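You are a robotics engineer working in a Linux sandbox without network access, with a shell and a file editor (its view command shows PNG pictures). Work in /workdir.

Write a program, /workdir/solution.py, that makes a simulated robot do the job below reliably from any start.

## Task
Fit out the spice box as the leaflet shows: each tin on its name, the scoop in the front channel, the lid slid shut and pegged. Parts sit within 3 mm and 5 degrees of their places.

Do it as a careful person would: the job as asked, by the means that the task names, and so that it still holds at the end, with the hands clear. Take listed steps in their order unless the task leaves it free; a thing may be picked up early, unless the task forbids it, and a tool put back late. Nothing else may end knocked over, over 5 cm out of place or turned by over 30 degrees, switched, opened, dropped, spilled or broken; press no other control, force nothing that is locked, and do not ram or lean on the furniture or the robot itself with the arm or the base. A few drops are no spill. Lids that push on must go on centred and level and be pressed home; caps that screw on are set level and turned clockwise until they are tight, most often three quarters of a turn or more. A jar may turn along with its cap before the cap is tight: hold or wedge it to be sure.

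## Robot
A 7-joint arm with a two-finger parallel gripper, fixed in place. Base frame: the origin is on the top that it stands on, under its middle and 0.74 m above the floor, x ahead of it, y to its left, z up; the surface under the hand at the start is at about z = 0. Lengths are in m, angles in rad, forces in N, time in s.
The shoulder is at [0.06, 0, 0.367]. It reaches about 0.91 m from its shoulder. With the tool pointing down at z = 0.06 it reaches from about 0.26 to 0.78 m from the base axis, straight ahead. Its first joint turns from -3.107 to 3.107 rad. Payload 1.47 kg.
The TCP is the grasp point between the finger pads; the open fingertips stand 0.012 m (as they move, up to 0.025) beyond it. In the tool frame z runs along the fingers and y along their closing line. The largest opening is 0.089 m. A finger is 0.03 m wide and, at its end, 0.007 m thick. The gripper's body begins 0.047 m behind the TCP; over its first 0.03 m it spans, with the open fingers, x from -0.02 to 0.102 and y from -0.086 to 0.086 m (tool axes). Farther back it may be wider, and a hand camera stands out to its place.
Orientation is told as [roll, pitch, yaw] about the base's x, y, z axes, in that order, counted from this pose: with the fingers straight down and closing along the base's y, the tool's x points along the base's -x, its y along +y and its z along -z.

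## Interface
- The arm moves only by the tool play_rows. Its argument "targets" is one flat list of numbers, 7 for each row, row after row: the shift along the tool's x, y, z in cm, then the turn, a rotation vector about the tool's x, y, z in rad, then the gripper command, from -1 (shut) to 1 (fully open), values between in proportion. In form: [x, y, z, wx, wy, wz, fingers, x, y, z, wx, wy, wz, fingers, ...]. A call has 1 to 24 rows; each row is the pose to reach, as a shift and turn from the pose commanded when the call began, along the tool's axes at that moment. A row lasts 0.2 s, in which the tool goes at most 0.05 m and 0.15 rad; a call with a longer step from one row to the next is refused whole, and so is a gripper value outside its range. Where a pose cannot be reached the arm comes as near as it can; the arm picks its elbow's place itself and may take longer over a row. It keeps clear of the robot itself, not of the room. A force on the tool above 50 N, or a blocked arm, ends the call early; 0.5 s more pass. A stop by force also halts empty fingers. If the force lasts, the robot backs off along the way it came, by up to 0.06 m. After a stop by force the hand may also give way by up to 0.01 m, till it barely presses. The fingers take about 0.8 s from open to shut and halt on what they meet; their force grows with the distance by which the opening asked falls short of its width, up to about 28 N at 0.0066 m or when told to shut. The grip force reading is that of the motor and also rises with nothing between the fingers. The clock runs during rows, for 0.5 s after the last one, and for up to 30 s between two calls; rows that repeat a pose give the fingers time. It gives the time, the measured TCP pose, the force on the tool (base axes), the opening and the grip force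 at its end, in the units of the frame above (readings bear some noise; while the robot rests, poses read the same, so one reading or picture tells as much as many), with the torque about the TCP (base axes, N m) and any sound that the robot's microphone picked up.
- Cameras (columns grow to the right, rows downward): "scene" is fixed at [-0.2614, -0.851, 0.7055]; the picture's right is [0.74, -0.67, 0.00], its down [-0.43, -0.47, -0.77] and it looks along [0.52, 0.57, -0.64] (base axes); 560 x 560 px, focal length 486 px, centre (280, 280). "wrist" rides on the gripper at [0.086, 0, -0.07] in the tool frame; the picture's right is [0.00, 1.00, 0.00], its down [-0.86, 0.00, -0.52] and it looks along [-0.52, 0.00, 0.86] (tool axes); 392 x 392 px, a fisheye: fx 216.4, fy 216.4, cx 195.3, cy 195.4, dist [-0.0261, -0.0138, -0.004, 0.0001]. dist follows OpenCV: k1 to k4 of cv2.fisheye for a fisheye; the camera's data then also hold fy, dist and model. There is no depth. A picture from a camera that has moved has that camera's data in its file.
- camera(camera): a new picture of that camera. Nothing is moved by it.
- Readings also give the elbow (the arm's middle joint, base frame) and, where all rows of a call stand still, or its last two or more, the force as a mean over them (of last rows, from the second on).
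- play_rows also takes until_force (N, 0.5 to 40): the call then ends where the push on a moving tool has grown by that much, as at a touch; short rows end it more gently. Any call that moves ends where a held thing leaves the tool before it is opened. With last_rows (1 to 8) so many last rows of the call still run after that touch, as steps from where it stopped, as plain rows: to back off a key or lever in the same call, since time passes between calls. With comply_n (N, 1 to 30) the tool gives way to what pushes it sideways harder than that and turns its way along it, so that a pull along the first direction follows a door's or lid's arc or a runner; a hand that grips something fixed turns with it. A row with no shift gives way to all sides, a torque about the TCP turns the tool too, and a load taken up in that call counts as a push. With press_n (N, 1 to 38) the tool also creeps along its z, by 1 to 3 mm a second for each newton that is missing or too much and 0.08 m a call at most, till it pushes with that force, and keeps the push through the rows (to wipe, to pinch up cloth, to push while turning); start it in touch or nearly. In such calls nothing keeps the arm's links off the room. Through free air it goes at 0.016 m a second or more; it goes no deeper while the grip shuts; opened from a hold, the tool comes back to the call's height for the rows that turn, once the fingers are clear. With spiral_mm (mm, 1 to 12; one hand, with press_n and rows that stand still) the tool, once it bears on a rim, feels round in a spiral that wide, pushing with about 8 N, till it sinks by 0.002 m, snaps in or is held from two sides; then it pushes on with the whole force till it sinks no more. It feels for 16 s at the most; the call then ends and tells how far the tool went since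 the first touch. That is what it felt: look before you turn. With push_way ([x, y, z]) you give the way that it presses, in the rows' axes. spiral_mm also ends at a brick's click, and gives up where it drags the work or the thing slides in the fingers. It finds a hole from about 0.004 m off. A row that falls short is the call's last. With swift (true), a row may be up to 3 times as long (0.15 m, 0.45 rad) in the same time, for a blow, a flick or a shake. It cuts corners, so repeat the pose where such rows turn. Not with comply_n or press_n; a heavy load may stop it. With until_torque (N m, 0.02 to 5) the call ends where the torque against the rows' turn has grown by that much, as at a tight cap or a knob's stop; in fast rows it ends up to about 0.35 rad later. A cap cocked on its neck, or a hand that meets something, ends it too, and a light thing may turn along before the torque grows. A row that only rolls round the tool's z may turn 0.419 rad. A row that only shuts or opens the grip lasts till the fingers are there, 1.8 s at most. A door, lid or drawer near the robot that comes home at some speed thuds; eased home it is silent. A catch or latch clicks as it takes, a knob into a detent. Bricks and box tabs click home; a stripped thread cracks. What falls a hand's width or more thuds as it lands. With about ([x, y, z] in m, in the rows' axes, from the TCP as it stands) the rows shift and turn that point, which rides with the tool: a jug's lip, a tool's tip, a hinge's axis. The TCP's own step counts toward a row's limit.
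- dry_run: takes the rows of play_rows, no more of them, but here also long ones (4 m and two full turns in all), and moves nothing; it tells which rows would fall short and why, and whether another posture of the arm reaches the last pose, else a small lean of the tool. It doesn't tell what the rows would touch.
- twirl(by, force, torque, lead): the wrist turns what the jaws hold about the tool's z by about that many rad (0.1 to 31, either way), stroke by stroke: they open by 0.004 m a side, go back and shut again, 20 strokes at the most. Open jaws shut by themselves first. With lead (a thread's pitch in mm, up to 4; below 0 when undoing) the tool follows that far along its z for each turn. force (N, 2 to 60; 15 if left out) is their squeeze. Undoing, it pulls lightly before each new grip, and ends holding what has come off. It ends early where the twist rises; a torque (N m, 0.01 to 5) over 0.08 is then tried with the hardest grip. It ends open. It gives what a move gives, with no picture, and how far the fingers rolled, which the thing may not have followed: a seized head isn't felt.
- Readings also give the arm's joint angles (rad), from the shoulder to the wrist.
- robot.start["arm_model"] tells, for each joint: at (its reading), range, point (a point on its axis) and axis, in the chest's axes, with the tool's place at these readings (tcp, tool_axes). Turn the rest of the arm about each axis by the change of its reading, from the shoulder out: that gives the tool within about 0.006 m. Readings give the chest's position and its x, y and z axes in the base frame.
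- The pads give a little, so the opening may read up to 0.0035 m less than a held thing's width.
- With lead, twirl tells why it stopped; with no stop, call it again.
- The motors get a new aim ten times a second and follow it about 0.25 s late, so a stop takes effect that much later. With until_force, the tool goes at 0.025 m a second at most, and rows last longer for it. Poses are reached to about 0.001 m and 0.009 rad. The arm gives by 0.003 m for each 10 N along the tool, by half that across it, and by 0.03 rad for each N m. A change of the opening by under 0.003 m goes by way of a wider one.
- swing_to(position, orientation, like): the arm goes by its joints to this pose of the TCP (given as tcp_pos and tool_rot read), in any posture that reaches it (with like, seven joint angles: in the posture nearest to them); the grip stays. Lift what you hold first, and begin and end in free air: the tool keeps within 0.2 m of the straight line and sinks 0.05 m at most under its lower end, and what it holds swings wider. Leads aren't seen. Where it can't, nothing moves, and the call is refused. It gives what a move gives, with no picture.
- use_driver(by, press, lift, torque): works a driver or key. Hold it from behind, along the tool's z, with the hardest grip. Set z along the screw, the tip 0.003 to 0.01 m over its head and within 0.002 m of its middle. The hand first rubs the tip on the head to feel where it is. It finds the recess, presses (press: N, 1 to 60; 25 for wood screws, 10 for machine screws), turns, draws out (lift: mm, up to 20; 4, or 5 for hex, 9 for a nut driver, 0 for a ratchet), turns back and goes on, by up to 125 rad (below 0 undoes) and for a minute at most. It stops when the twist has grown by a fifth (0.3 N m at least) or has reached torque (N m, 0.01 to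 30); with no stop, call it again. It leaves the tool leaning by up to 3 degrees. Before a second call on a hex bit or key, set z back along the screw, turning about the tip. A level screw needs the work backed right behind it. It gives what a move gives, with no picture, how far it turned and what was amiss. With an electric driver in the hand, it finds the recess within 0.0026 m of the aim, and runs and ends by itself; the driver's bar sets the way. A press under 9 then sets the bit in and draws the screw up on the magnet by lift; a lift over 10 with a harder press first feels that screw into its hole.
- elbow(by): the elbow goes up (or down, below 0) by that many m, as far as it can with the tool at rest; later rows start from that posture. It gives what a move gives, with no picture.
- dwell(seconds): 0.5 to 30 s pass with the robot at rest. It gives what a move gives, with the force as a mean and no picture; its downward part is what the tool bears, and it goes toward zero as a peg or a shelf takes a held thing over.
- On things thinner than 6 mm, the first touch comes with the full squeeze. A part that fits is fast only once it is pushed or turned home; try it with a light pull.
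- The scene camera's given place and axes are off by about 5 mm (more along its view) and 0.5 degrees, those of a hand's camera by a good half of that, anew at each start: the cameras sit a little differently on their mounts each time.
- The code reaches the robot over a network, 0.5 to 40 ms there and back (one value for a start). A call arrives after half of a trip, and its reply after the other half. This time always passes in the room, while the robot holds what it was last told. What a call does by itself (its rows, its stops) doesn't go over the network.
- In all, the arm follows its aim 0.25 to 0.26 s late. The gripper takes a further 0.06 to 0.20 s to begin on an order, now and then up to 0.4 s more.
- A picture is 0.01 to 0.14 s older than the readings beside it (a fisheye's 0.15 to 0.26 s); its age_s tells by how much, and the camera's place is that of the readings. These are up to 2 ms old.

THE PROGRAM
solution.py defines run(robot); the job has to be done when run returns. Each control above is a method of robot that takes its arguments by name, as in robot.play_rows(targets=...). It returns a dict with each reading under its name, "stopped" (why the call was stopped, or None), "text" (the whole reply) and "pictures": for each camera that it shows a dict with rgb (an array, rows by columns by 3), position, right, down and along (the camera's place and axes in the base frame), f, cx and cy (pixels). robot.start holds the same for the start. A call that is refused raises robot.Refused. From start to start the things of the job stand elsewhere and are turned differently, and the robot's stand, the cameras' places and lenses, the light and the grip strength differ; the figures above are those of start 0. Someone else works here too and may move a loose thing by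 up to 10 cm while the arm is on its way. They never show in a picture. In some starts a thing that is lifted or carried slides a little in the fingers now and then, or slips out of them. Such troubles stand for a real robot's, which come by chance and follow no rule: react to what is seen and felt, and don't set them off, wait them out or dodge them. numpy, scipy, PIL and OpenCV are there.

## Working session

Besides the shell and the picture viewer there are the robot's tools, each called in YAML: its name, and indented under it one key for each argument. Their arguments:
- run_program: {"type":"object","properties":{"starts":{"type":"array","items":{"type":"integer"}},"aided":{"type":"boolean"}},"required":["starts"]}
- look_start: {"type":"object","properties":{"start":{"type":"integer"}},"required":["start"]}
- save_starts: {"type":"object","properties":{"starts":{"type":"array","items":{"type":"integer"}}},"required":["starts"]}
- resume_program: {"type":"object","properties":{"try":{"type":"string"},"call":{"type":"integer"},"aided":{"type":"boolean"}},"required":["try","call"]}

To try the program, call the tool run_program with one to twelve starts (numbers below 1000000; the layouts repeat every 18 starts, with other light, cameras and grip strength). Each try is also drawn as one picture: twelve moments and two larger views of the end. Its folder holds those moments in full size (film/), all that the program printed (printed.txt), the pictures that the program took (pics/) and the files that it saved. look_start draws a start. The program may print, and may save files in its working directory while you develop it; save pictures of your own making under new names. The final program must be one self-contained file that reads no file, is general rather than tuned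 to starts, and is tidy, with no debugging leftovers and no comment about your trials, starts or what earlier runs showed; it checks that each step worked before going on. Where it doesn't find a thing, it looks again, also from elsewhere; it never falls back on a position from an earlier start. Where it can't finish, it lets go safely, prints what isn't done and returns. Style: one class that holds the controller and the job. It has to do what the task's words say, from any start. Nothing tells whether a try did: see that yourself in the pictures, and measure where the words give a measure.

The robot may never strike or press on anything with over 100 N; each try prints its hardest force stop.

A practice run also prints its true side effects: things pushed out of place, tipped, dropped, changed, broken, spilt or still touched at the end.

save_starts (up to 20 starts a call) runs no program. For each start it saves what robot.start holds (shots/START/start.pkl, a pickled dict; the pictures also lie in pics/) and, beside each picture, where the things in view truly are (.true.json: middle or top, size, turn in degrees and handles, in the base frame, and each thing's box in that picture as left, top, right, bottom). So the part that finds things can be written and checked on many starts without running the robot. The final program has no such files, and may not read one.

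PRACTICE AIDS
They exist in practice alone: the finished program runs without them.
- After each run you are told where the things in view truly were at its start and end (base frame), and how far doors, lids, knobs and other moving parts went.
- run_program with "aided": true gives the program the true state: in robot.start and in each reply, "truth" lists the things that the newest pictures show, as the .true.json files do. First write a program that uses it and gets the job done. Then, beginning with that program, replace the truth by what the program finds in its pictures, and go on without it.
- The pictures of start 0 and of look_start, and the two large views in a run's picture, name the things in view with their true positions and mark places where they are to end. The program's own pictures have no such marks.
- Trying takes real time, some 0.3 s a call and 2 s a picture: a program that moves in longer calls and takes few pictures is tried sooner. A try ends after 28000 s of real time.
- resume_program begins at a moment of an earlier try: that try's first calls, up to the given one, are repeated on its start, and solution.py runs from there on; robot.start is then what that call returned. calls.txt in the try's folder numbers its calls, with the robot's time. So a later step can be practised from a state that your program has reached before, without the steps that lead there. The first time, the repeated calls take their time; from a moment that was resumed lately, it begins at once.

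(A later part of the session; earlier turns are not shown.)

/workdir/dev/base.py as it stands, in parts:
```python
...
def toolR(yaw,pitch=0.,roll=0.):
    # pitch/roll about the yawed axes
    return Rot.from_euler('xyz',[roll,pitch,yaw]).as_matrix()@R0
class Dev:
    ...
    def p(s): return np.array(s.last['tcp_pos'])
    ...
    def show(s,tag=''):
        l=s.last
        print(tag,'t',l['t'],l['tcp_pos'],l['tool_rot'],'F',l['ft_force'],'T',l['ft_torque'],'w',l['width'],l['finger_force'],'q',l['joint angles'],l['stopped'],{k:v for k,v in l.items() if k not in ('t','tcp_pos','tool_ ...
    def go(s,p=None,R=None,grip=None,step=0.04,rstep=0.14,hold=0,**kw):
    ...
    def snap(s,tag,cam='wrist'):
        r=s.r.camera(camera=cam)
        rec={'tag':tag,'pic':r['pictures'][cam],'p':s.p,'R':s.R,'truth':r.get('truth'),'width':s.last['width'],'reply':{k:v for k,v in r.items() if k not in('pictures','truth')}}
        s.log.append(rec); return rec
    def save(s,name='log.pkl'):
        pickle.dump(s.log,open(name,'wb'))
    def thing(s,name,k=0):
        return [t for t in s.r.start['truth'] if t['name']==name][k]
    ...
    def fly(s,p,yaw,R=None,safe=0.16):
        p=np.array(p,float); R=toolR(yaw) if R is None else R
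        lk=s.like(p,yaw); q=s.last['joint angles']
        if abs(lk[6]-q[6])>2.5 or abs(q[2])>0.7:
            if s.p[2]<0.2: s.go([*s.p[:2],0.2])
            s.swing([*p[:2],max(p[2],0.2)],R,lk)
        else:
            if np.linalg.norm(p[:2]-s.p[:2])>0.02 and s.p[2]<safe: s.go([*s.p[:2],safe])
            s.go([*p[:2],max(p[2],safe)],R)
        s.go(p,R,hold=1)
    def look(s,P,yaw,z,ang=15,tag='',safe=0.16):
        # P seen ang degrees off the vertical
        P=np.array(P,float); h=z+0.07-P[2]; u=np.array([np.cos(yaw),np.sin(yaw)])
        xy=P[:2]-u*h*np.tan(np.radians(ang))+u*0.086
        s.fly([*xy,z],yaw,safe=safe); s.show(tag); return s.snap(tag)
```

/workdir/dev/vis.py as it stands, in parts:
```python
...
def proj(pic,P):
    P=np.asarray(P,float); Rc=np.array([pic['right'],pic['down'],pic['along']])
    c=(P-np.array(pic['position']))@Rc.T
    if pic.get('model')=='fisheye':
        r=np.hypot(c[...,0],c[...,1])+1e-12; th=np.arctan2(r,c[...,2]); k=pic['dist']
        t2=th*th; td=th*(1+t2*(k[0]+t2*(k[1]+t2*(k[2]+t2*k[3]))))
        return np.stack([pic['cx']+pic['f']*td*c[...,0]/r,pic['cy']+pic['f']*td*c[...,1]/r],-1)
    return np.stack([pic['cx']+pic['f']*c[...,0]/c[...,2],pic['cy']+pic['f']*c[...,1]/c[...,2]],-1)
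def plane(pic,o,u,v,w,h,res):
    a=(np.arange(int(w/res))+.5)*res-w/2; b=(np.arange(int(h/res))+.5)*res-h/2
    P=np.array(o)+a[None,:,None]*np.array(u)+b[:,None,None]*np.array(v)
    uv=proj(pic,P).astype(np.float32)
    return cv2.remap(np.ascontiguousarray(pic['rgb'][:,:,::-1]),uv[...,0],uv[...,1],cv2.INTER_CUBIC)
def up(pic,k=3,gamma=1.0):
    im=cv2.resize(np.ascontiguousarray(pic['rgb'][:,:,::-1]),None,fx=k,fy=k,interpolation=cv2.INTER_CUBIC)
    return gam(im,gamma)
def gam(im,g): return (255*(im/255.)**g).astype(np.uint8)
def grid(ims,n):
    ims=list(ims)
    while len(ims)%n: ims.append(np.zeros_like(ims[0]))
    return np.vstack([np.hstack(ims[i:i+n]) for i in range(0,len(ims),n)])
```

View /workdir/v/a.png

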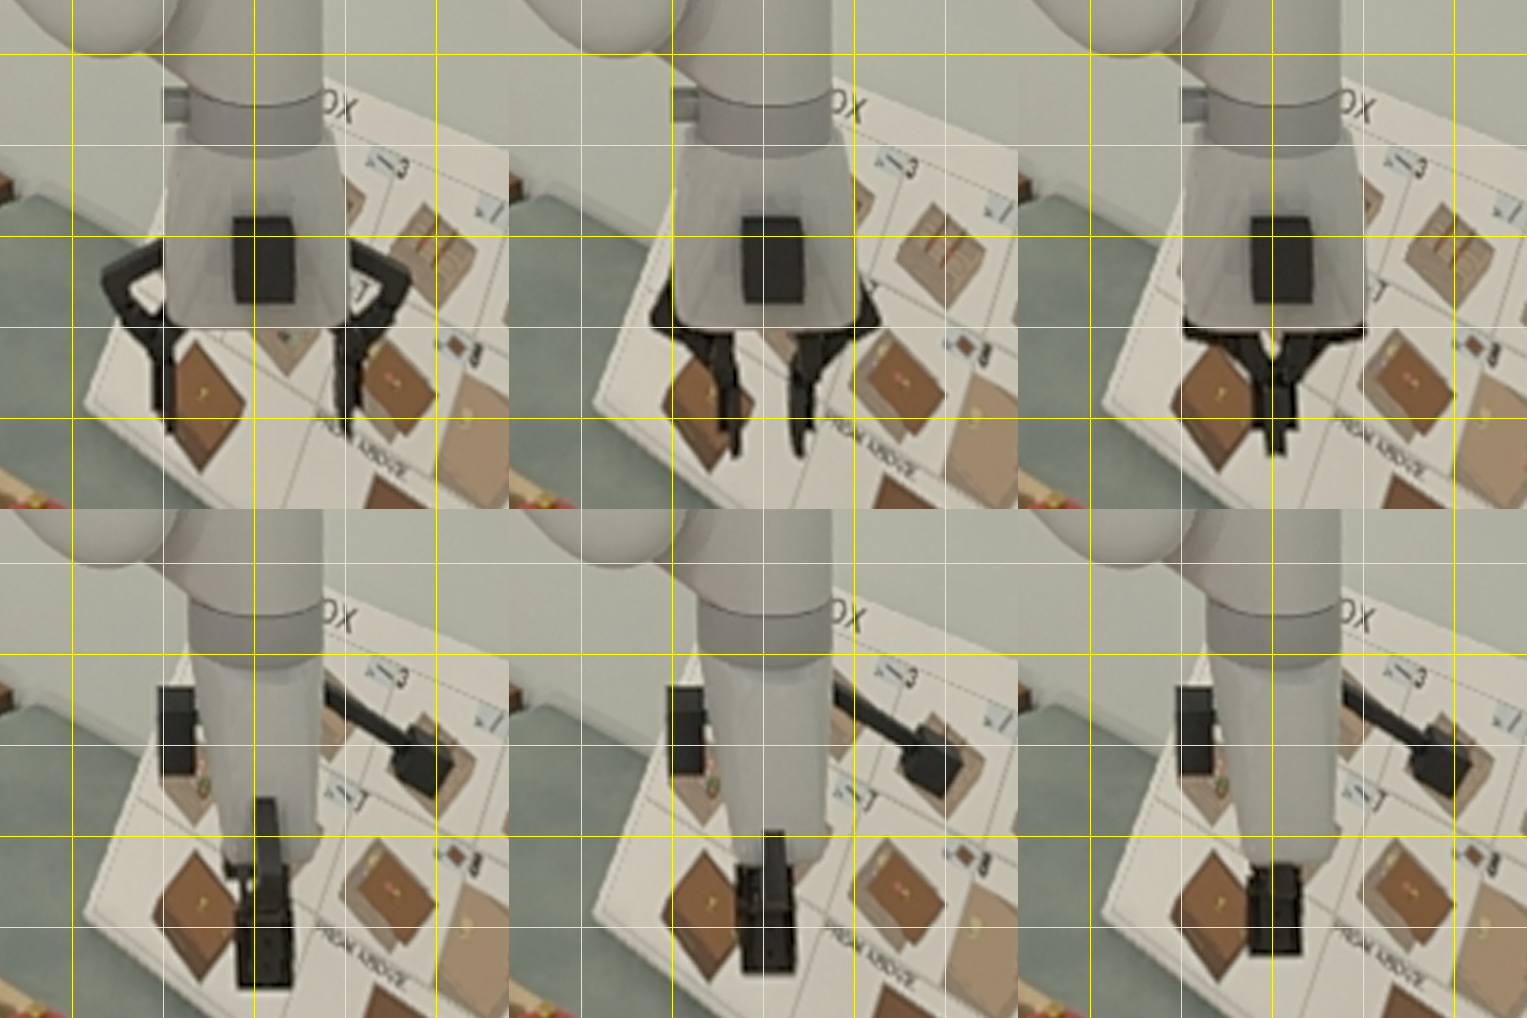

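View /workdir/v/b.png

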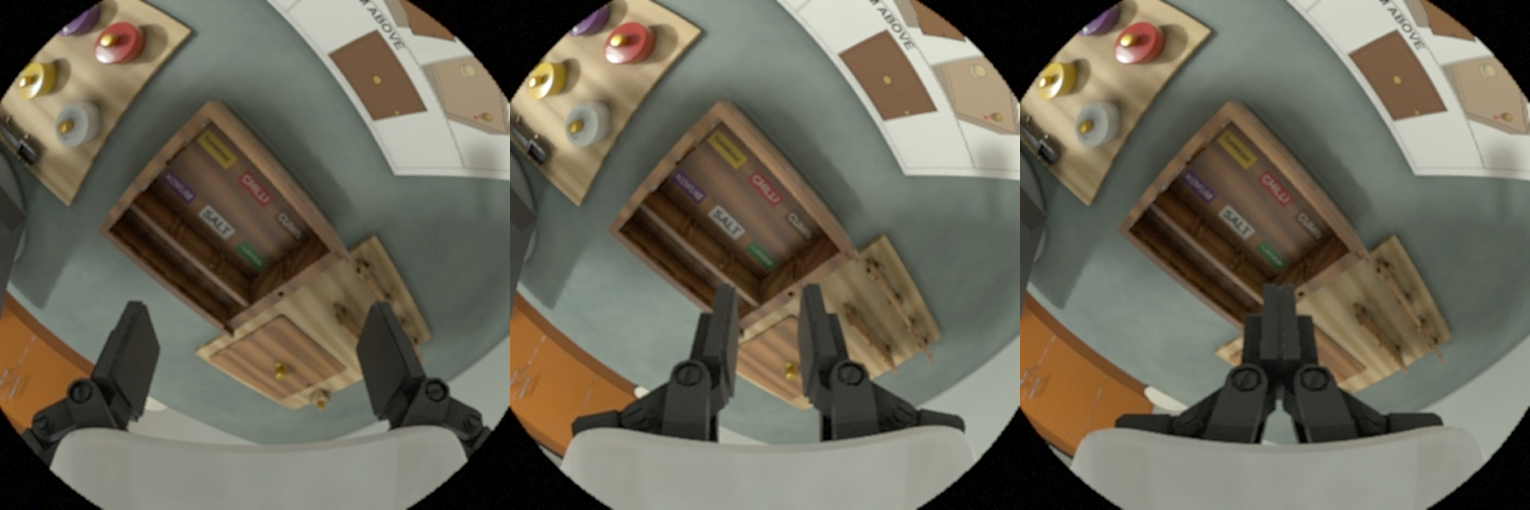

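```bash
cd /workdir; cat >> dev/vis.py <<'EOF'
from scipy.spatial.transform import Rotation as Rot
def adj(pic,x):
    """camera corrected by x = (rotvec, shift) in camera axes [, df, dcx, dcy]"""
    Rc=np.array([pic['right'],pic['down'],pic['along']]).T
    U,_,V=np.linalg.svd(Rc); Rc=U@V
    q=dict(pic); q['position']=np.array(pic['position'])+Rc@np.array(x[3:6])
    Rc=Rc@Rot.from_rotvec(x[:3]).as_matrix()
    q['right'],q['down'],q['along']=Rc.T
    if len(x)>6: q['f']=pic['f']+x[6]; q['cx']=pic['cx']+x[7]; q['cy']=pic['cy']+x[8]
    return q
def ticks(im,w,h,res,step=0.01,col=(0,255,255),o=(0,0),sy=-1):
    H,W=im.shape[:2]
    for a in np.arange(-0.3,0.3,step):
        c=int(round((a-o[0]+w/2)/res-.5))
        if 0<=c<W:
            cv2.line(im,(c,0),(c,8),col,1); cv2.putText(im,'%d'%round(a*1000),(c-12,20),0,0.35,col,1)
        r=int(round((sy*(a-o[1])+h/2)/res-.5))
        if 0<=r<H:
            cv2.line(im,(0,r),(8,r),col,1); cv2.putText(im,'%d'%round(a*1000),(10,r+4),0,0.35,col,1)
    for a in np.arange(-0.3,0.3,step):
        for b in np.arange(-0.3,0.3,step):
            c=int(round((a-o[0]+w/2)/res-.5)); r=int(round((sy*(b-o[1])+h/2)/res-.5))
            if 0<=c<W and 0<=r<H: im[r,c]=col
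    return im
EOF
cat > dev/ba0.py <<'EOF'
import sys; sys.path.insert(0,'/workdir/dev')
from vis import *
from scipy.optimize import least_squares
L=pickle.load(open('runs/004_start0/log.pkl','rb'))
V=[l for l in L if l['tag'] in('box','entry')]
C=np.array([0.28,-0.307,0]); X=np.array([0,-1.,0]); Y=np.array([1.,0,0]); Z=np.array([0,0,1.])
def W(p): return C+p[0]*X+p[1]*Y+p[2]*Z
pts=[(x+dx,y,0.006) for x in(-0.059,-0.003,0.053) for y in (-0.013,0.043) for dx in(-0.012,0.012)]+[(0.0875,0,0.059)]
pts=np.array([W(p) for p in pts]); cal=np.zeros(9)
res=0.00025
for it in range(4):
    obs=[]
    for j,P in enumerate(pts):
        w=0.022 if j<12 else 0.011; m=0.006 if it==0 else 0.002
        ref=plane(adj(V[8]['pic'],cal),P,X,-Y,w,w,res) if j<12 else plane(adj(V[12]['pic'],cal),P,X,-Y,w,w,res)
        for i,v in enumerate(V):
            pic=adj(v['pic'],cal)
            im=plane(pic,P,X,-Y,w+2*m,w+2*m,res)
            r=cv2.matchTemplate(im.astype('f4'),ref.astype('f4'),cv2.TM_CCOEFF_NORMED)
            _,mx,_,(a,b)=cv2.minMaxLoc(r)
            if mx<0.85 or min(a,b)==0 or a==r.shape[1]-1 or b==r.shape[0]-1: continue
            da=.5*(r[b,a-1]-r[b,a+1])/(r[b,a-1]-2*r[b,a]+r[b,a+1]); db=.5*(r[b-1,a]-r[b+1,a])/(r[b-1,a]-2*r[b,a]+r[b+1,a])
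            c=(r.shape[0]-1)/2
            obs.append((i,j,proj(pic,P+X*(a+da-c)*res-Y*(b+db-c)*res)))
    def f(x,free):
        c=x[:9]; P=x[9:].reshape(-1,3); pics=[adj(v['pic'],c) for v in V]
        r=np.concatenate([proj(pics[i],P[j])-uv for i,j,uv in obs])
        return np.r_[r,c[:3]/0.02*.2,c[3:6]/0.003*.2,c[6:]*(0.01 if free else 100)]
    for free in (True,False):
        s=least_squares(f,np.r_[cal,pts.ravel()],args=(free,),loss='soft_l1',f_scale=0.3,x_scale='jac')
        print(it,free,len(obs),np.round(s.x[:9],4),np.sqrt(np.mean(s.fun[:-9]**2)))
    cal=s.x[:9]; pts=s.x[9:].reshape(-1,3)
print(np.round((pts-C)@np.array([X,Y,Z]).T*1000,1))
r=s.fun[:-9].reshape(-1,2); I=np.array([o[0] for o in obs])
for i in range(len(V)): print(i,(I==i).sum(),np.round(r[I==i].mean(0),2),np.round(r[I==i].std(0),2))
np.save('dev/cal0.npy',cal)
EOF
python3 dev/ba0.py
```

```text
0 True 169 [-2.6000e-03  8.2000e-03 -3.8000e-03 -1.6000e-03 -3.0000e-04  5.1000e-03
  4.8160e-01  1.7283e+00  9.3720e-01] 0.2797189286747904
0 False 169 [ 0.0007  0.0003 -0.0046 -0.0017 -0.0005  0.0053 -0.      0.      0.    ] 0.2836620638412716
1 True 186 [-2.0000e-03  8.4000e-03 -4.2000e-03 -1.7000e-03 -5.0000e-04  5.3000e-03
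  5.4770e-01  1.6422e+00  8.3830e-01] 0.27332059279789084
1 False 186 [ 0.0008  0.0009 -0.005  -0.0018 -0.0008  0.0059  0.      0.      0.    ] 0.27745320405467977
2 True 186 [-2.0000e-03  8.4000e-03 -4.2000e-03 -1.7000e-03 -5.0000e-04  5.3000e-03
  5.8130e-01  1.6396e+00  8.6030e-01] 0.2731683343147578
2 False 186 [ 0.0008  0.0009 -0.005  -0.0018 -0.0008  0.0059  0.      0.      0.    ] 0.2774119916506732
3 True 185 [-2.1000e-03  8.4000e-03 -4.2000e-03 -1.7000e-03 -5.0000e-04  5.4000e-03
  6.0870e-01  1.6504e+00  8.9080e-01] 0.273247717005667
3 False 185 [ 0.0009  0.0009 -0.005  -0.0018 -0.0008  0.006   0.      0.      0.    ] 0.2777238594077163
[[-70.6 -13.1   6.9]
 [-47.1 -13.    6.8]
 [-71.7  41.5   7.3]
 [-47.2  41.5   6.8]
 [-15.7 -12.8   6.9]
 [  7.5 -12.4   6.8]
 [-16.2  41.9   6.8]
 [  7.3  41.9   6.8]
 [ 38.3 -12.8   6.9]
 [ 61.7 -12.4   6.3]
 [ 38.3  42.    6.9]
 [ 61.5  41.9   6.8]
 [ 86.2   1.7  54.7]]
0 13 [-0.02 -0.02] [0.09 0.1 ]
1 13 [-0.05 -0.15] [0.06 0.07]
2 12 [0.08 0.13] [0.05 0.12]
3 12 [-0.11  0.13] [0.06 0.07]
4 13 [-0.05  0.02] [0.08 0.08]
5 13 [0.07 0.05] [0.06 0.07]
6 13 [-0.03 -0.1 ] [0.13 0.18]
7 13 [-0.07  1.03] [0.07 0.1 ]
8 13 [ 0.17 -0.32] [0.24 0.12]
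9 12 [0.14 0.22] [0.08 0.11]
10 13 [0.13 0.16] [0.12 0.08]
11 13 [-0.01  0.03] [0.06 0.08]
12 11 [ 0.23 -0.41] [0.08 0.09]
13 13 [-0.34 -0.34] [0.14 0.1 ]
14 8 [-0.33 -0.01] [0.11 0.09]
```

```bash
cd /workdir; cat > dev/o1.py <<'EOF'
import sys; sys.path.insert(0,'/workdir/dev')
from vis import *
L=pickle.load(open('runs/004_start0/log.pkl','rb'))
V=[l for l in L if l['tag'] in('box','entry')]
C=np.array([0.28,-0.307,0]); X=np.array([0,-1.,0]); Y=np.array([1.,0,0]); Z=np.array([0,0,1.])
cal=np.load('dev/cal0.npy'); res=0.00026; w,h=0.215,0.185
ims=[]
for z,idx in ((0.069,range(7)),(0.055,range(7)),(0.0068,range(11)),(0.04,range(7))):
    im=np.median([plane(adj(V[i]['pic'],cal),C+Z*z,X,-Y,w,h,res) for i in idx],0)
    ims.append(ticks(gam(im,0.6),w,h,res))
cv2.imwrite('v/a.png',grid(ims,2))
EOF
python3 dev/o1.py
```

```text
(no output)
```

View /workdir/v/a.png

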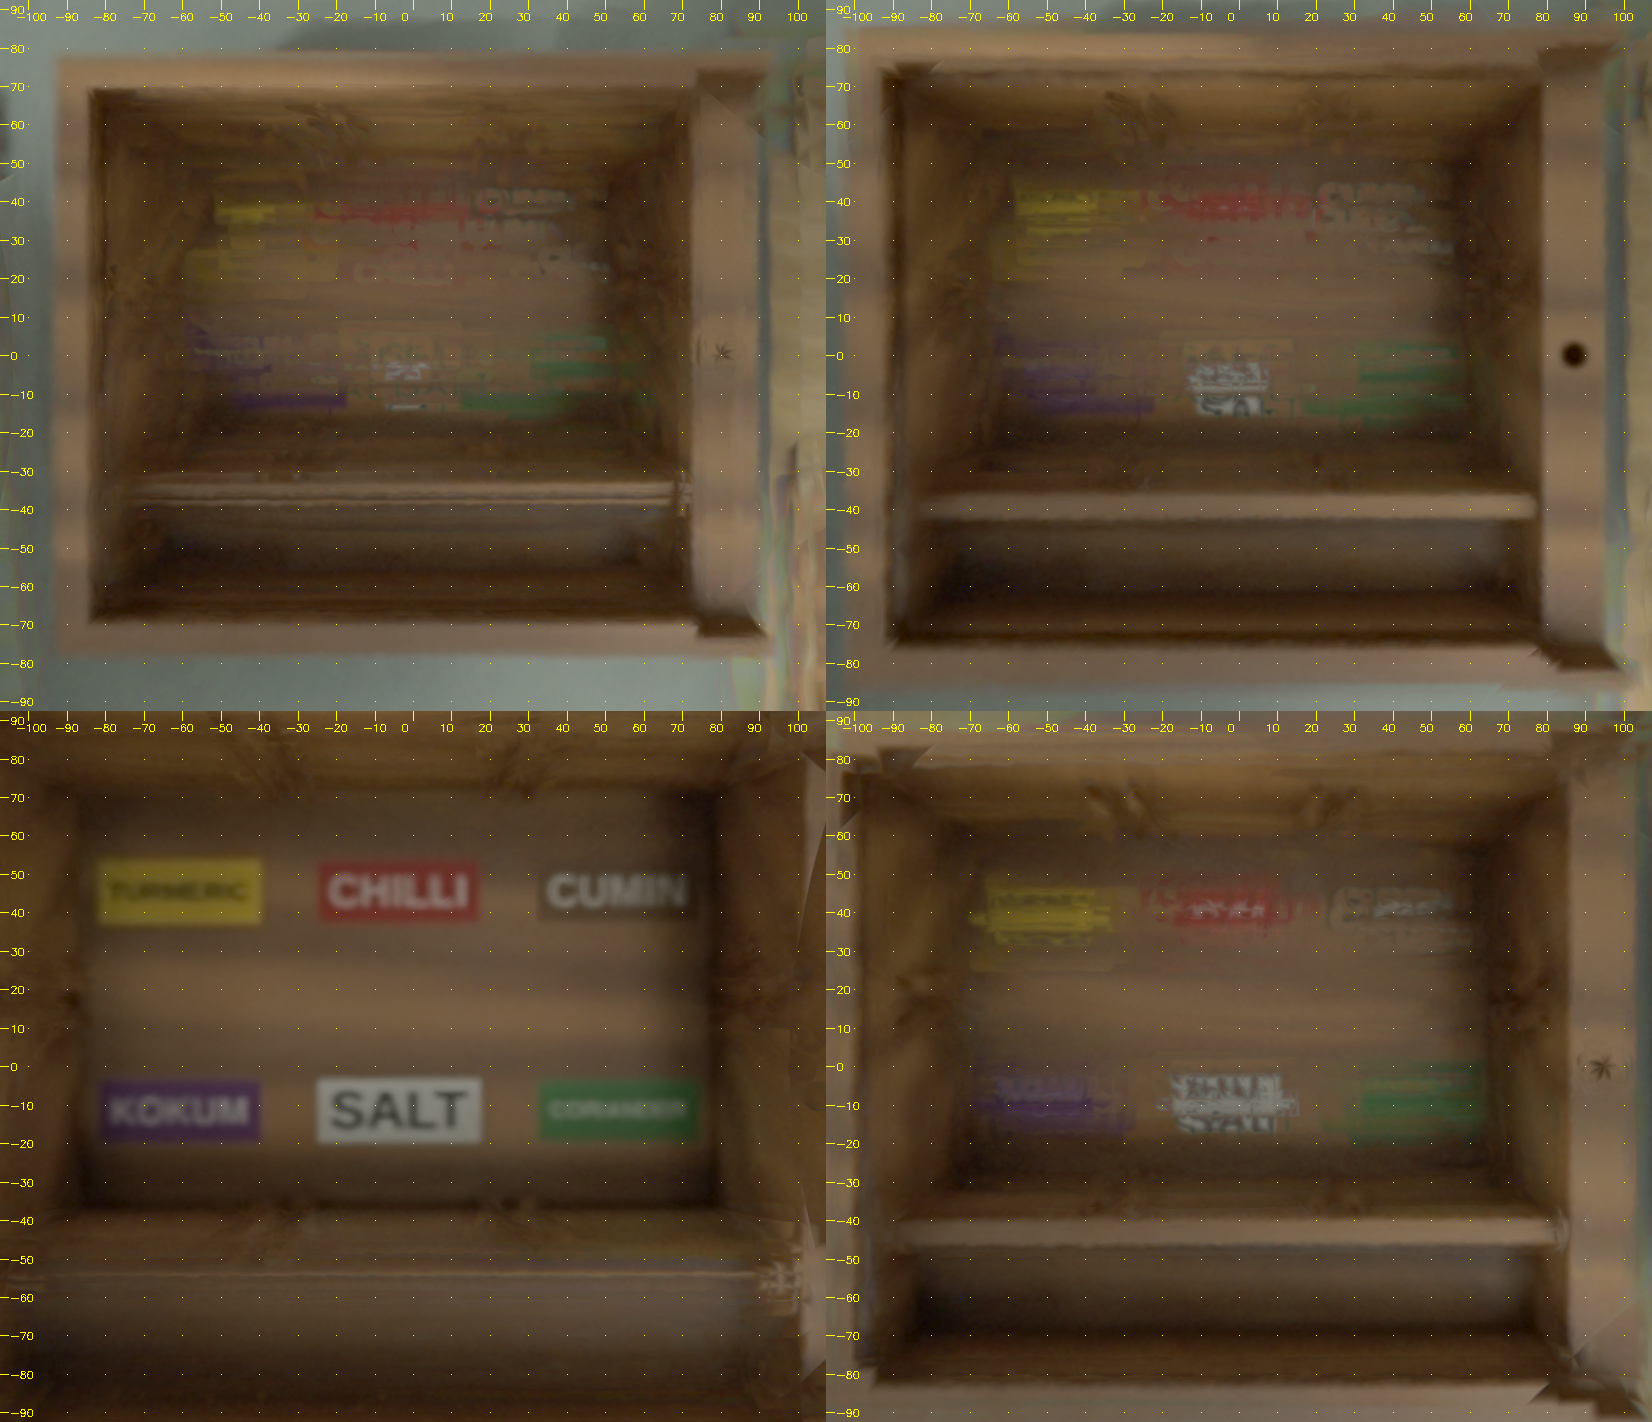

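```bash
cd /workdir; sed -i 's/s.go(p,R,hold=1)/s.go(p,R,hold=4)/' dev/base.py; cat > dev/e4.py <<'EOF'
def run(robot):
    d=Dev(robot); rad=np.radians
    b=d.thing('spice box'); C=np.array([*b['centre'][:2],0]); ps=rad(b['yaw'])
    X=np.array([np.cos(ps),np.sin(ps),0]); Y=np.array([-X[1],X[0],0]); Z=np.array([0,0,1.])
    W=lambda x,y,z:C+x*X+y*Y+z*Z
    d.go([*d.p[:2],0.36])
    for yaw in (90,135,180,225,270):
        d.look(W(0,0,0.04),rad(yaw),0.13,12,'box')
    # settle test
    d.go(d.p+[0.03,0.03,0])
    for k in range(6):
        d.snap('settle'); d.show('settle'); d.last=robot.play_rows(targets=[0,0,0,0,0,0,1])
    for yaw in (270,180,90):
        for pitch,roll in ((0.35,0),(-0.3,0),(0,0.4),(0,-0.4)):
            R=toolR(rad(yaw),pitch,roll); ax=R@np.array([-0.33,0,0.94])
            cam=W(0,0,0.04)-ax*0.19; p=cam-R@np.array([0.086,0,-0.07]); p[2]=max(p[2],0.125)
            d.go(p,R,hold=4); d.show('tilt'); d.snap('box')
    for yaw,pts in ((90,[(0.06,-0.057),(0.0,0.06)]),(180,[(0,-0.057),(0.07,0),(-0.07,0)]),(270,[(0.07,0),(-0.05,-0.057)])):
        for x,y in pts: d.look(W(x,y,0.05),rad(yaw),0.09,20,'close',safe=0.1)
    d.go([*d.p[:2],0.12],grip=-0.9); d.go(hold=3)
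    def probe(x,y,z0,z1,tag,yaw=270):
        d.go([*d.p[:2],0.11]); d.go(W(x,y,0.11),toolR(ps+rad(yaw+90))); d.go(W(x,y,z0),hold=2); 
        d.go(W(x,y,z1),step=0.002,until_force=3); d.show(tag); d.go(hold=2); d.show(tag)
    probe(-0.004,0.018,0.045,0.025,'floor')
    probe(0.0,-0.039,0.09,0.07,'partition')
    probe(0.0,-0.0575,0.08,0.034,'channel')
    probe(0.0,0.075,0.10,0.085,'rim')
    probe(0.088,0.03,0.095,0.075,'low',180)
    probe(0.0,0.12,0.035,0.015,'table')
    d.go([*d.p[:2],0.12],grip=1)
    t=d.thing('spice scoop')['centre']
    for yaw in (90,180,270): d.look(t,rad(yaw),0.075,20,'scoop',safe=0.12)
    R=toolR(rad(180),0.3); d.go(np.array(t)+[-0.02,0,0.05],R,hold=4); d.snap('scoop')
    R=toolR(rad(180),-0.5); d.go(np.array(t)+[0.0,0,0.05],R,hold=4); d.snap('scoop')
    t=d.thing('salt tin')['centre']
    R=toolR(rad(180),-0.5); d.go([*d.p[:2],0.12]); d.go(np.array(t)+[-0.02,0,0.06],R,hold=4); d.snap('tin')
    d.go([*d.p[:2],0.12]); 
    for yaw in (180,90): d.look(t,rad(yaw),0.085,20,'tin',safe=0.12)
    d.go([*d.p[:2],0.16]); 
    for nm in ('sliding lid','lid peg'):
        t=d.thing(nm)['centre']
        for yaw in (90,180): d.look(t,rad(yaw),0.085,25,nm,safe=0.14)
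        R=toolR(rad(90),-0.6); d.go(np.array(t)+[0,0,0.06],R,hold=4); d.snap(nm)
    t=d.thing('long divider')['centre']
    for yaw in (90,180,270): d.look(t,rad(yaw),0.10,25,'div',safe=0.14)
    d.look(t,rad(180),0.09,42,'div',safe=0.14)
    d.save()
EOF
cat dev/base.py dev/e4.py > solution.py
```

```text
(no output)
```

run_program:
  starts: [9]
  aided: true

```text
start 9: the program ran to its end; ended at 226 s after 181 calls; force stops 1, the hardest at 50 N; side effects: none; picture: runs/006_start9/film.png
truly, at the start (base frame, m): spice box middle [0.313, 0.196, 0.035], turned -88.0 degrees; long divider middle [0.41, -0.097, 0.032], turned -90.0 degrees; short divider middle [0.47, -0.028, 0.032], turned -90.0 degrees; short divider middle [0.47, -0.168, 0.032], turned -90.0 degrees; turmeric tin middle [0.309, 0.484, 0.033], turned -69.0 degrees; chilli tin middle [0.4, 0.41, 0.033], turned -87.0 degrees; cumin tin middle [0.302, 0.566, 0.033], turned -78.0 degrees; kokum tin middle [0.394, 0.491, 0.033], turned -96.0 degrees; salt tin middle [0.299, 0.412, 0.033], turned -1.0 degrees; coriander tin middle [0.387, 0.573, 0.033], turned -105.0 degrees; spice scoop middle [0.224, 0.477, 0.022], turned -85.0 degrees; sliding lid middle [0.29, -0.054, 0.024], turned 97.0 degrees; lid peg middle [0.265, -0.207, 0.029], turned -90.0 degrees; divider board middle [0.345, -0.097, 0.016], turned -90.0 degrees; spice box leaflet middle [0.606, 0.334, 0.133], turned -95.0 degrees
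truly, at the end (base frame, m): spice box middle [0.313, 0.196, 0.035], turned -88.0 degrees; long divider middle [0.41, -0.097, 0.032], turned -90.0 degrees; short divider middle [0.47, -0.028, 0.032], turned -90.0 degrees; short divider middle [0.47, -0.168, 0.032], turned -90.0 degrees; turmeric tin middle [0.309, 0.484, 0.033], turned -69.0 degrees; chilli tin middle [0.4, 0.41, 0.033], turned -87.0 degrees; cumin tin middle [0.302, 0.566, 0.033], turned -78.0 degrees; kokum tin middle [0.394, 0.491, 0.033], turned -96.0 degrees; salt tin middle [0.299, 0.412, 0.033], turned -1.0 degrees; coriander tin middle [0.387, 0.573, 0.033], turned -105.0 degrees; spice scoop middle [0.224, 0.477, 0.022], turned -85.0 degrees; sliding lid middle [0.29, -0.054, 0.024], turned 97.0 degrees; lid peg middle [0.265, -0.207, 0.029], turned -90.0 degrees; divider board middle [0.345, -0.097, 0.016], turned -90.0 degrees
0, 0.0, 1.571] F [0.6, -0.3, 0.2] T [-0.02, -0.01, -0.02] w 0.0889 0.2 q [0.607, -0.065, -0.873, 3.061, -0.391, 0.131, 1.695] None {'mean force': [0.43, -0.06, 0.01], "joints allow a turn about the tool's z of": [1.396, -5.411], 'stops so far': '1, the hardest at 50 N'} []
sliding lid t 185.3 [0.2648, -0.0535, 0.0868] [-0.003, 0.0, 3.136] F [-0.9, 0.6, -0.1] T [-0.03, 0.01, 0.0] w 0.0889 0.0 q [0.152, -0.124, -0.593, 3.121, -0.489, 0.141, 0.052] None {'mean force': [0.49, -0.13, -0.46], "joints allow a turn about the tool's z of": [3.491, -3.665], 'stops so far': '1, the hardest at 50 N'} []
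lid peg t 194.5 [0.2656, -0.1792, 0.0836] [0.002, 0.0, 1.567] F [-0.8, 0.1, 1.2] T [0.0, 0.0, 0.01] w 0.0889 0.2 q [-1.414, 0.066, 0.627, 2.93, -0.251, 0.162, 1.033] None {'mean force': [0.27, 0.05, -0.25], "joints allow a turn about the tool's z of": [2.094, -4.712], 'stops so far': '1, the hardest at 50 N'} []
lid peg t 200.3 [0.2357, -0.2075, 0.0846] [0.005, -0.002, 3.138] F [0.3, 0.0, 0.2] T [0.02, -0.02, 0.0] w 0.0889 0.0 q [-1.223, 0.047, 0.323, 2.939, -0.134, 0.155, -0.766] None {'mean force': [0.17, -0.22, -0.17], "joints allow a turn about the tool's z of": [3.84, -3.142], 'stops so far': '1, the hardest at 50 N'} []
div t 209.8 [0.4111, -0.0718, 0.0994] [0.002, 0.0, 1.571] F [0.3, -0.8, 0.0] T [0.03, -0.01, -0.01] w 0.0889 0.1 q [-0.784, 0.202, 0.525, 2.642, -0.305, 0.342, 1.592] None {'mean force': [-0.14, 0.14, -0.24], "joints allow a turn about the tool's z of": [1.571, -5.236], 'stops so far': '1, the hardest at 50 N'} []
div t 215.3 [0.3867, -0.0961, 0.1004] [0.003, -0.003, 3.138] F [0.0, 0.1, -0.2] T [-0.04, -0.03, 0.0] w 0.0889 0.1 q [-0.812, 0.145, 0.48, 2.709, -0.232, 0.314, -0.112] None {'mean force': [-0.1, 0.07, -0.1], "joints allow a turn about the tool's z of": [3.316, -3.665], 'stops so far': '1, the hardest at 50 N'} []
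div t 220.4 [0.4112, -0.1196, 0.1005] [0.002, 0.002, -1.573] F [-0.5, -0.2, 0.4] T [0.0, 0.0, -0.01] w 0.0889 0.1 q [-0.817, 0.218, 0.44, 2.604, -0.264, 0.349, -1.705] None {'mean force': [0.04, -0.24, -0.29], "joints allow a turn about the tool's z of": [5.76, -1.92], 'stops so far': '1, the hardest at 50 N'} []
div t 225.8 [0.4394, -0.0966, 0.0894] [0.002, 0.0, -3.138] F [0.4, -0.4, -0.7] T [-0.01, -0.03, -0.02] w 0.0889 0.1 q [-0.597, 0.293, 0.305, 2.525, -0.265, 0.346, -0.056] None {'mean force': [0.22, -0.09, -0.22], "joints allow a turn about the tool's z of": [4.189, -3.665], 'stops so far': '1, the hardest at 50 N'} []
```

```bash
cd /workdir; grep -E "^(settle|floor|part|chan|rim|low|table)" runs/006_start9/printed.txt | sed 's/ q \[[^]]*\]//; s/"joints.*//' | cut -c1-260
```

```text
settle t 25.1 [0.343, 0.1749, 0.1287] [-0.004, 0.004, -1.571] F [0.8, 0.3, 0.0] T [-0.03, 0.0, 0.0] w 0.0886 0.2 None {
settle t 25.9 [0.3427, 0.1745, 0.1287] [-0.002, 0.004, -1.571] F [-0.1, 0.5, 0.4] T [0.0, 0.02, 0.03] w 0.0886 0.1 None {'mean force': [0.05, 0.28, 0.24], 
settle t 26.6 [0.3427, 0.1745, 0.1288] [-0.002, 0.004, -1.571] F [0.4, 0.3, 0.3] T [0.0, -0.03, -0.02] w 0.0886 0.0 None {'mean force': [0.05, -0.2, -0.1], 
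settle t 27.3 [0.3427, 0.1745, 0.1287] [-0.002, 0.004, -1.571] F [0.1, 0.1, 1.0] T [0.01, 0.0, 0.03] w 0.0886 0.0 None {'mean force': [0.2, 0.19, -0.06], 
settle t 28.0 [0.3427, 0.1745, 0.1287] [-0.002, 0.004, -1.571] F [-0.3, 0.5, 0.5] T [0.03, 0.0, 0.04] w 0.0886 0.1 None {'mean force': [0.26, 0.12, -0.35], 
settle t 28.7 [0.3427, 0.1745, 0.1287] [-0.002, 0.004, -1.571] F [0.6, -0.5, 0.1] T [0.0, 0.01, 0.01] w 0.0886 0.0 None {'mean force': [-0.04, 0.08, 0.23], 
floor t 103.0 [0.3315, 0.2009, 0.0347] [0.002, 0.002, -1.536] F [0.1, 0.1, -0.5] T [-0.05, -0.03, 0.0] w 0.0036 0.1 stopped in row 7: the force on the tool changed by as much as was asked; the commanded pose now lies on the row's line, as far along as the tool
floor t 104.1 [0.3319, 0.2001, 0.0349] [0.002, 0.002, -1.536] F [0.2, 0.2, -0.6] T [-0.02, -0.04, 0.03] w 0.0036 0.0 None {'mean force': [0.11, 0.16, 0.21], 
partition t 109.0 [0.2741, 0.1932, 0.0788] [-0.005, -0.002, -1.536] F [0.2, -0.9, 0.7] T [0.0, 0.01, 0.02] w 0.0036 0.0 stopped in row 7: the force on the tool changed by as much as was asked; the commanded pose now lies on the row's line, as far along as the 
partition t 110.1 [0.274, 0.1932, 0.0788] [-0.005, -0.002, -1.536] F [0.3, 0.5, 0.3] T [0.01, 0.03, -0.03] w 0.0036 0.1 None {'mean force': [0.1, 0.0, 0.3], 
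channel t 113.3 [0.256, 0.1941, 0.0859] [0.0, -0.002, -1.536] F [0.5, -0.4, 2.0] T [-0.02, 0.03, -0.02] w 0.0037 0.1 stopped in row 2: the force on the tool changed by as much as was asked; the commanded pose now lies on the row's line, as far along as the too
channel t 114.4 [0.2561, 0.194, 0.0859] [0.002, -0.002, -1.536] F [-0.7, 0.7, 0.2] T [0.0, 0.03, -0.02] w 0.0037 0.2 None {'mean force': [-0.3, 0.36, 1.24], 
rim t 119.2 [0.3877, 0.1988, 0.0939] [0.003, -0.002, -1.536] F [0.6, -0.5, 0.6] T [-0.02, 0.02, -0.01] w 0.0037 0.3 stopped in row 5: the force on the tool changed by as much as was asked; the commanded pose now lies on the row's line, as far along as the tool
rim t 120.2 [0.3875, 0.1986, 0.0939] [0.002, -0.002, -1.536] F [-0.2, -0.1, 0.6] T [0.01, 0.0, 0.03] w 0.0037 0.0 None {'mean force': [-0.18, 0.18, 0.17], 
low t 127.1 [0.3458, 0.1083, 0.0829] [-0.004, -0.005, -3.105] F [-1.4, 0.2, 0.4] T [0.0, 0.0, 0.03] w 0.0037 0.2 stopped in row 8: the force on the tool changed by as much as was asked; the commanded pose now lies on the row's line, as far along as the tool go
low t 128.2 [0.346, 0.1084, 0.0829] [-0.004, -0.005, -3.105] F [0.1, -0.9, 0.3] T [-0.03, 0.0, -0.01] w 0.0037 0.0 None {'mean force': [-0.2, -0.19, 0.28], 
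table t 134.1 [0.4337, 0.1996, 0.0358] [0.0, -0.005, -1.534] F [0.9, -0.3, 0.5] T [0.0, 0.05, -0.01] w 0.0037 0.0 stopped in row 2: the force on the tool changed by as much as was asked; the commanded pose now lies on the row's line, as far along as the tool g
table t 135.2 [0.4336, 0.1995, 0.0359] [0.0, -0.005, -1.534] F [0.8, -0.9, 0.7] T [-0.04, 0.06, -0.01] w 0.0037 0.1 None {'mean force': [0.67, 0.56, 0.77], 
```

```bash
cd /workdir; grep -n -i "stop" runs/006_start9/calls.txt | head; sed -n 88,104p runs/006_start9/calls.txt; python3 -c "
import sys; sys.path.insert(0,'dev')
from vis import *
L=pickle.load(open('runs/006_start9/log.pkl','rb'))
print([(i,l['tag']) for i,l in enumerate(L)][20:])
C=[l for l in L if l['tag']=='close']
cv2.imwrite('v/a.png',grid([up(C[i]['pic'],2.1,0.55)[:620] for i in (0,2,4,6)],2))
cv2.imwrite('v/b.png',grid([up(l['pic'],2.6,0.6)[200:720,240:780] for l in L if l['tag'] in('scoop','tin')][:6]+[up(l['pic'],2.6,0.6)[200:720,240:780] for l in (L[-8],L[-7],L[-5])],3))
"
```

```text
88 97.5 s play_rows
89 99.1 s play_rows
90 101.2 s play_rows
91 103.0 s play_rows
92 104.1 s play_rows
93 105.0 s play_rows
94 105.9 s play_rows
95 107.0 s play_rows
96 109.0 s play_rows
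97 110.1 s play_rows
98 110.8 s play_rows
99 111.5 s play_rows
100 112.5 s play_rows
101 113.3 s play_rows
102 114.4 s play_rows
103 115.1 s play_rows
104 116.6 s play_rows
[(20, 'box'), (21, 'box'), (22, 'box'), (23, 'close'), (24, 'close'), (25, 'close'), (26, 'close'), (27, 'close'), (28, 'close'), (29, 'close'), (30, 'scoop'), (31, 'scoop'), (32, 'scoop'), (33, 'scoop'), (34, 'scoop'), (35, 'tin'), (36, 'tin'), (37, 'tin'), (38, 'sliding lid'), (39, 'sliding lid'), (40, 'sliding lid'), (41, 'lid peg'), (42, 'lid peg'), (43, 'lid peg'), (44, 'div'), (45, 'div'), (46, 'div'), (47, 'div')]
```

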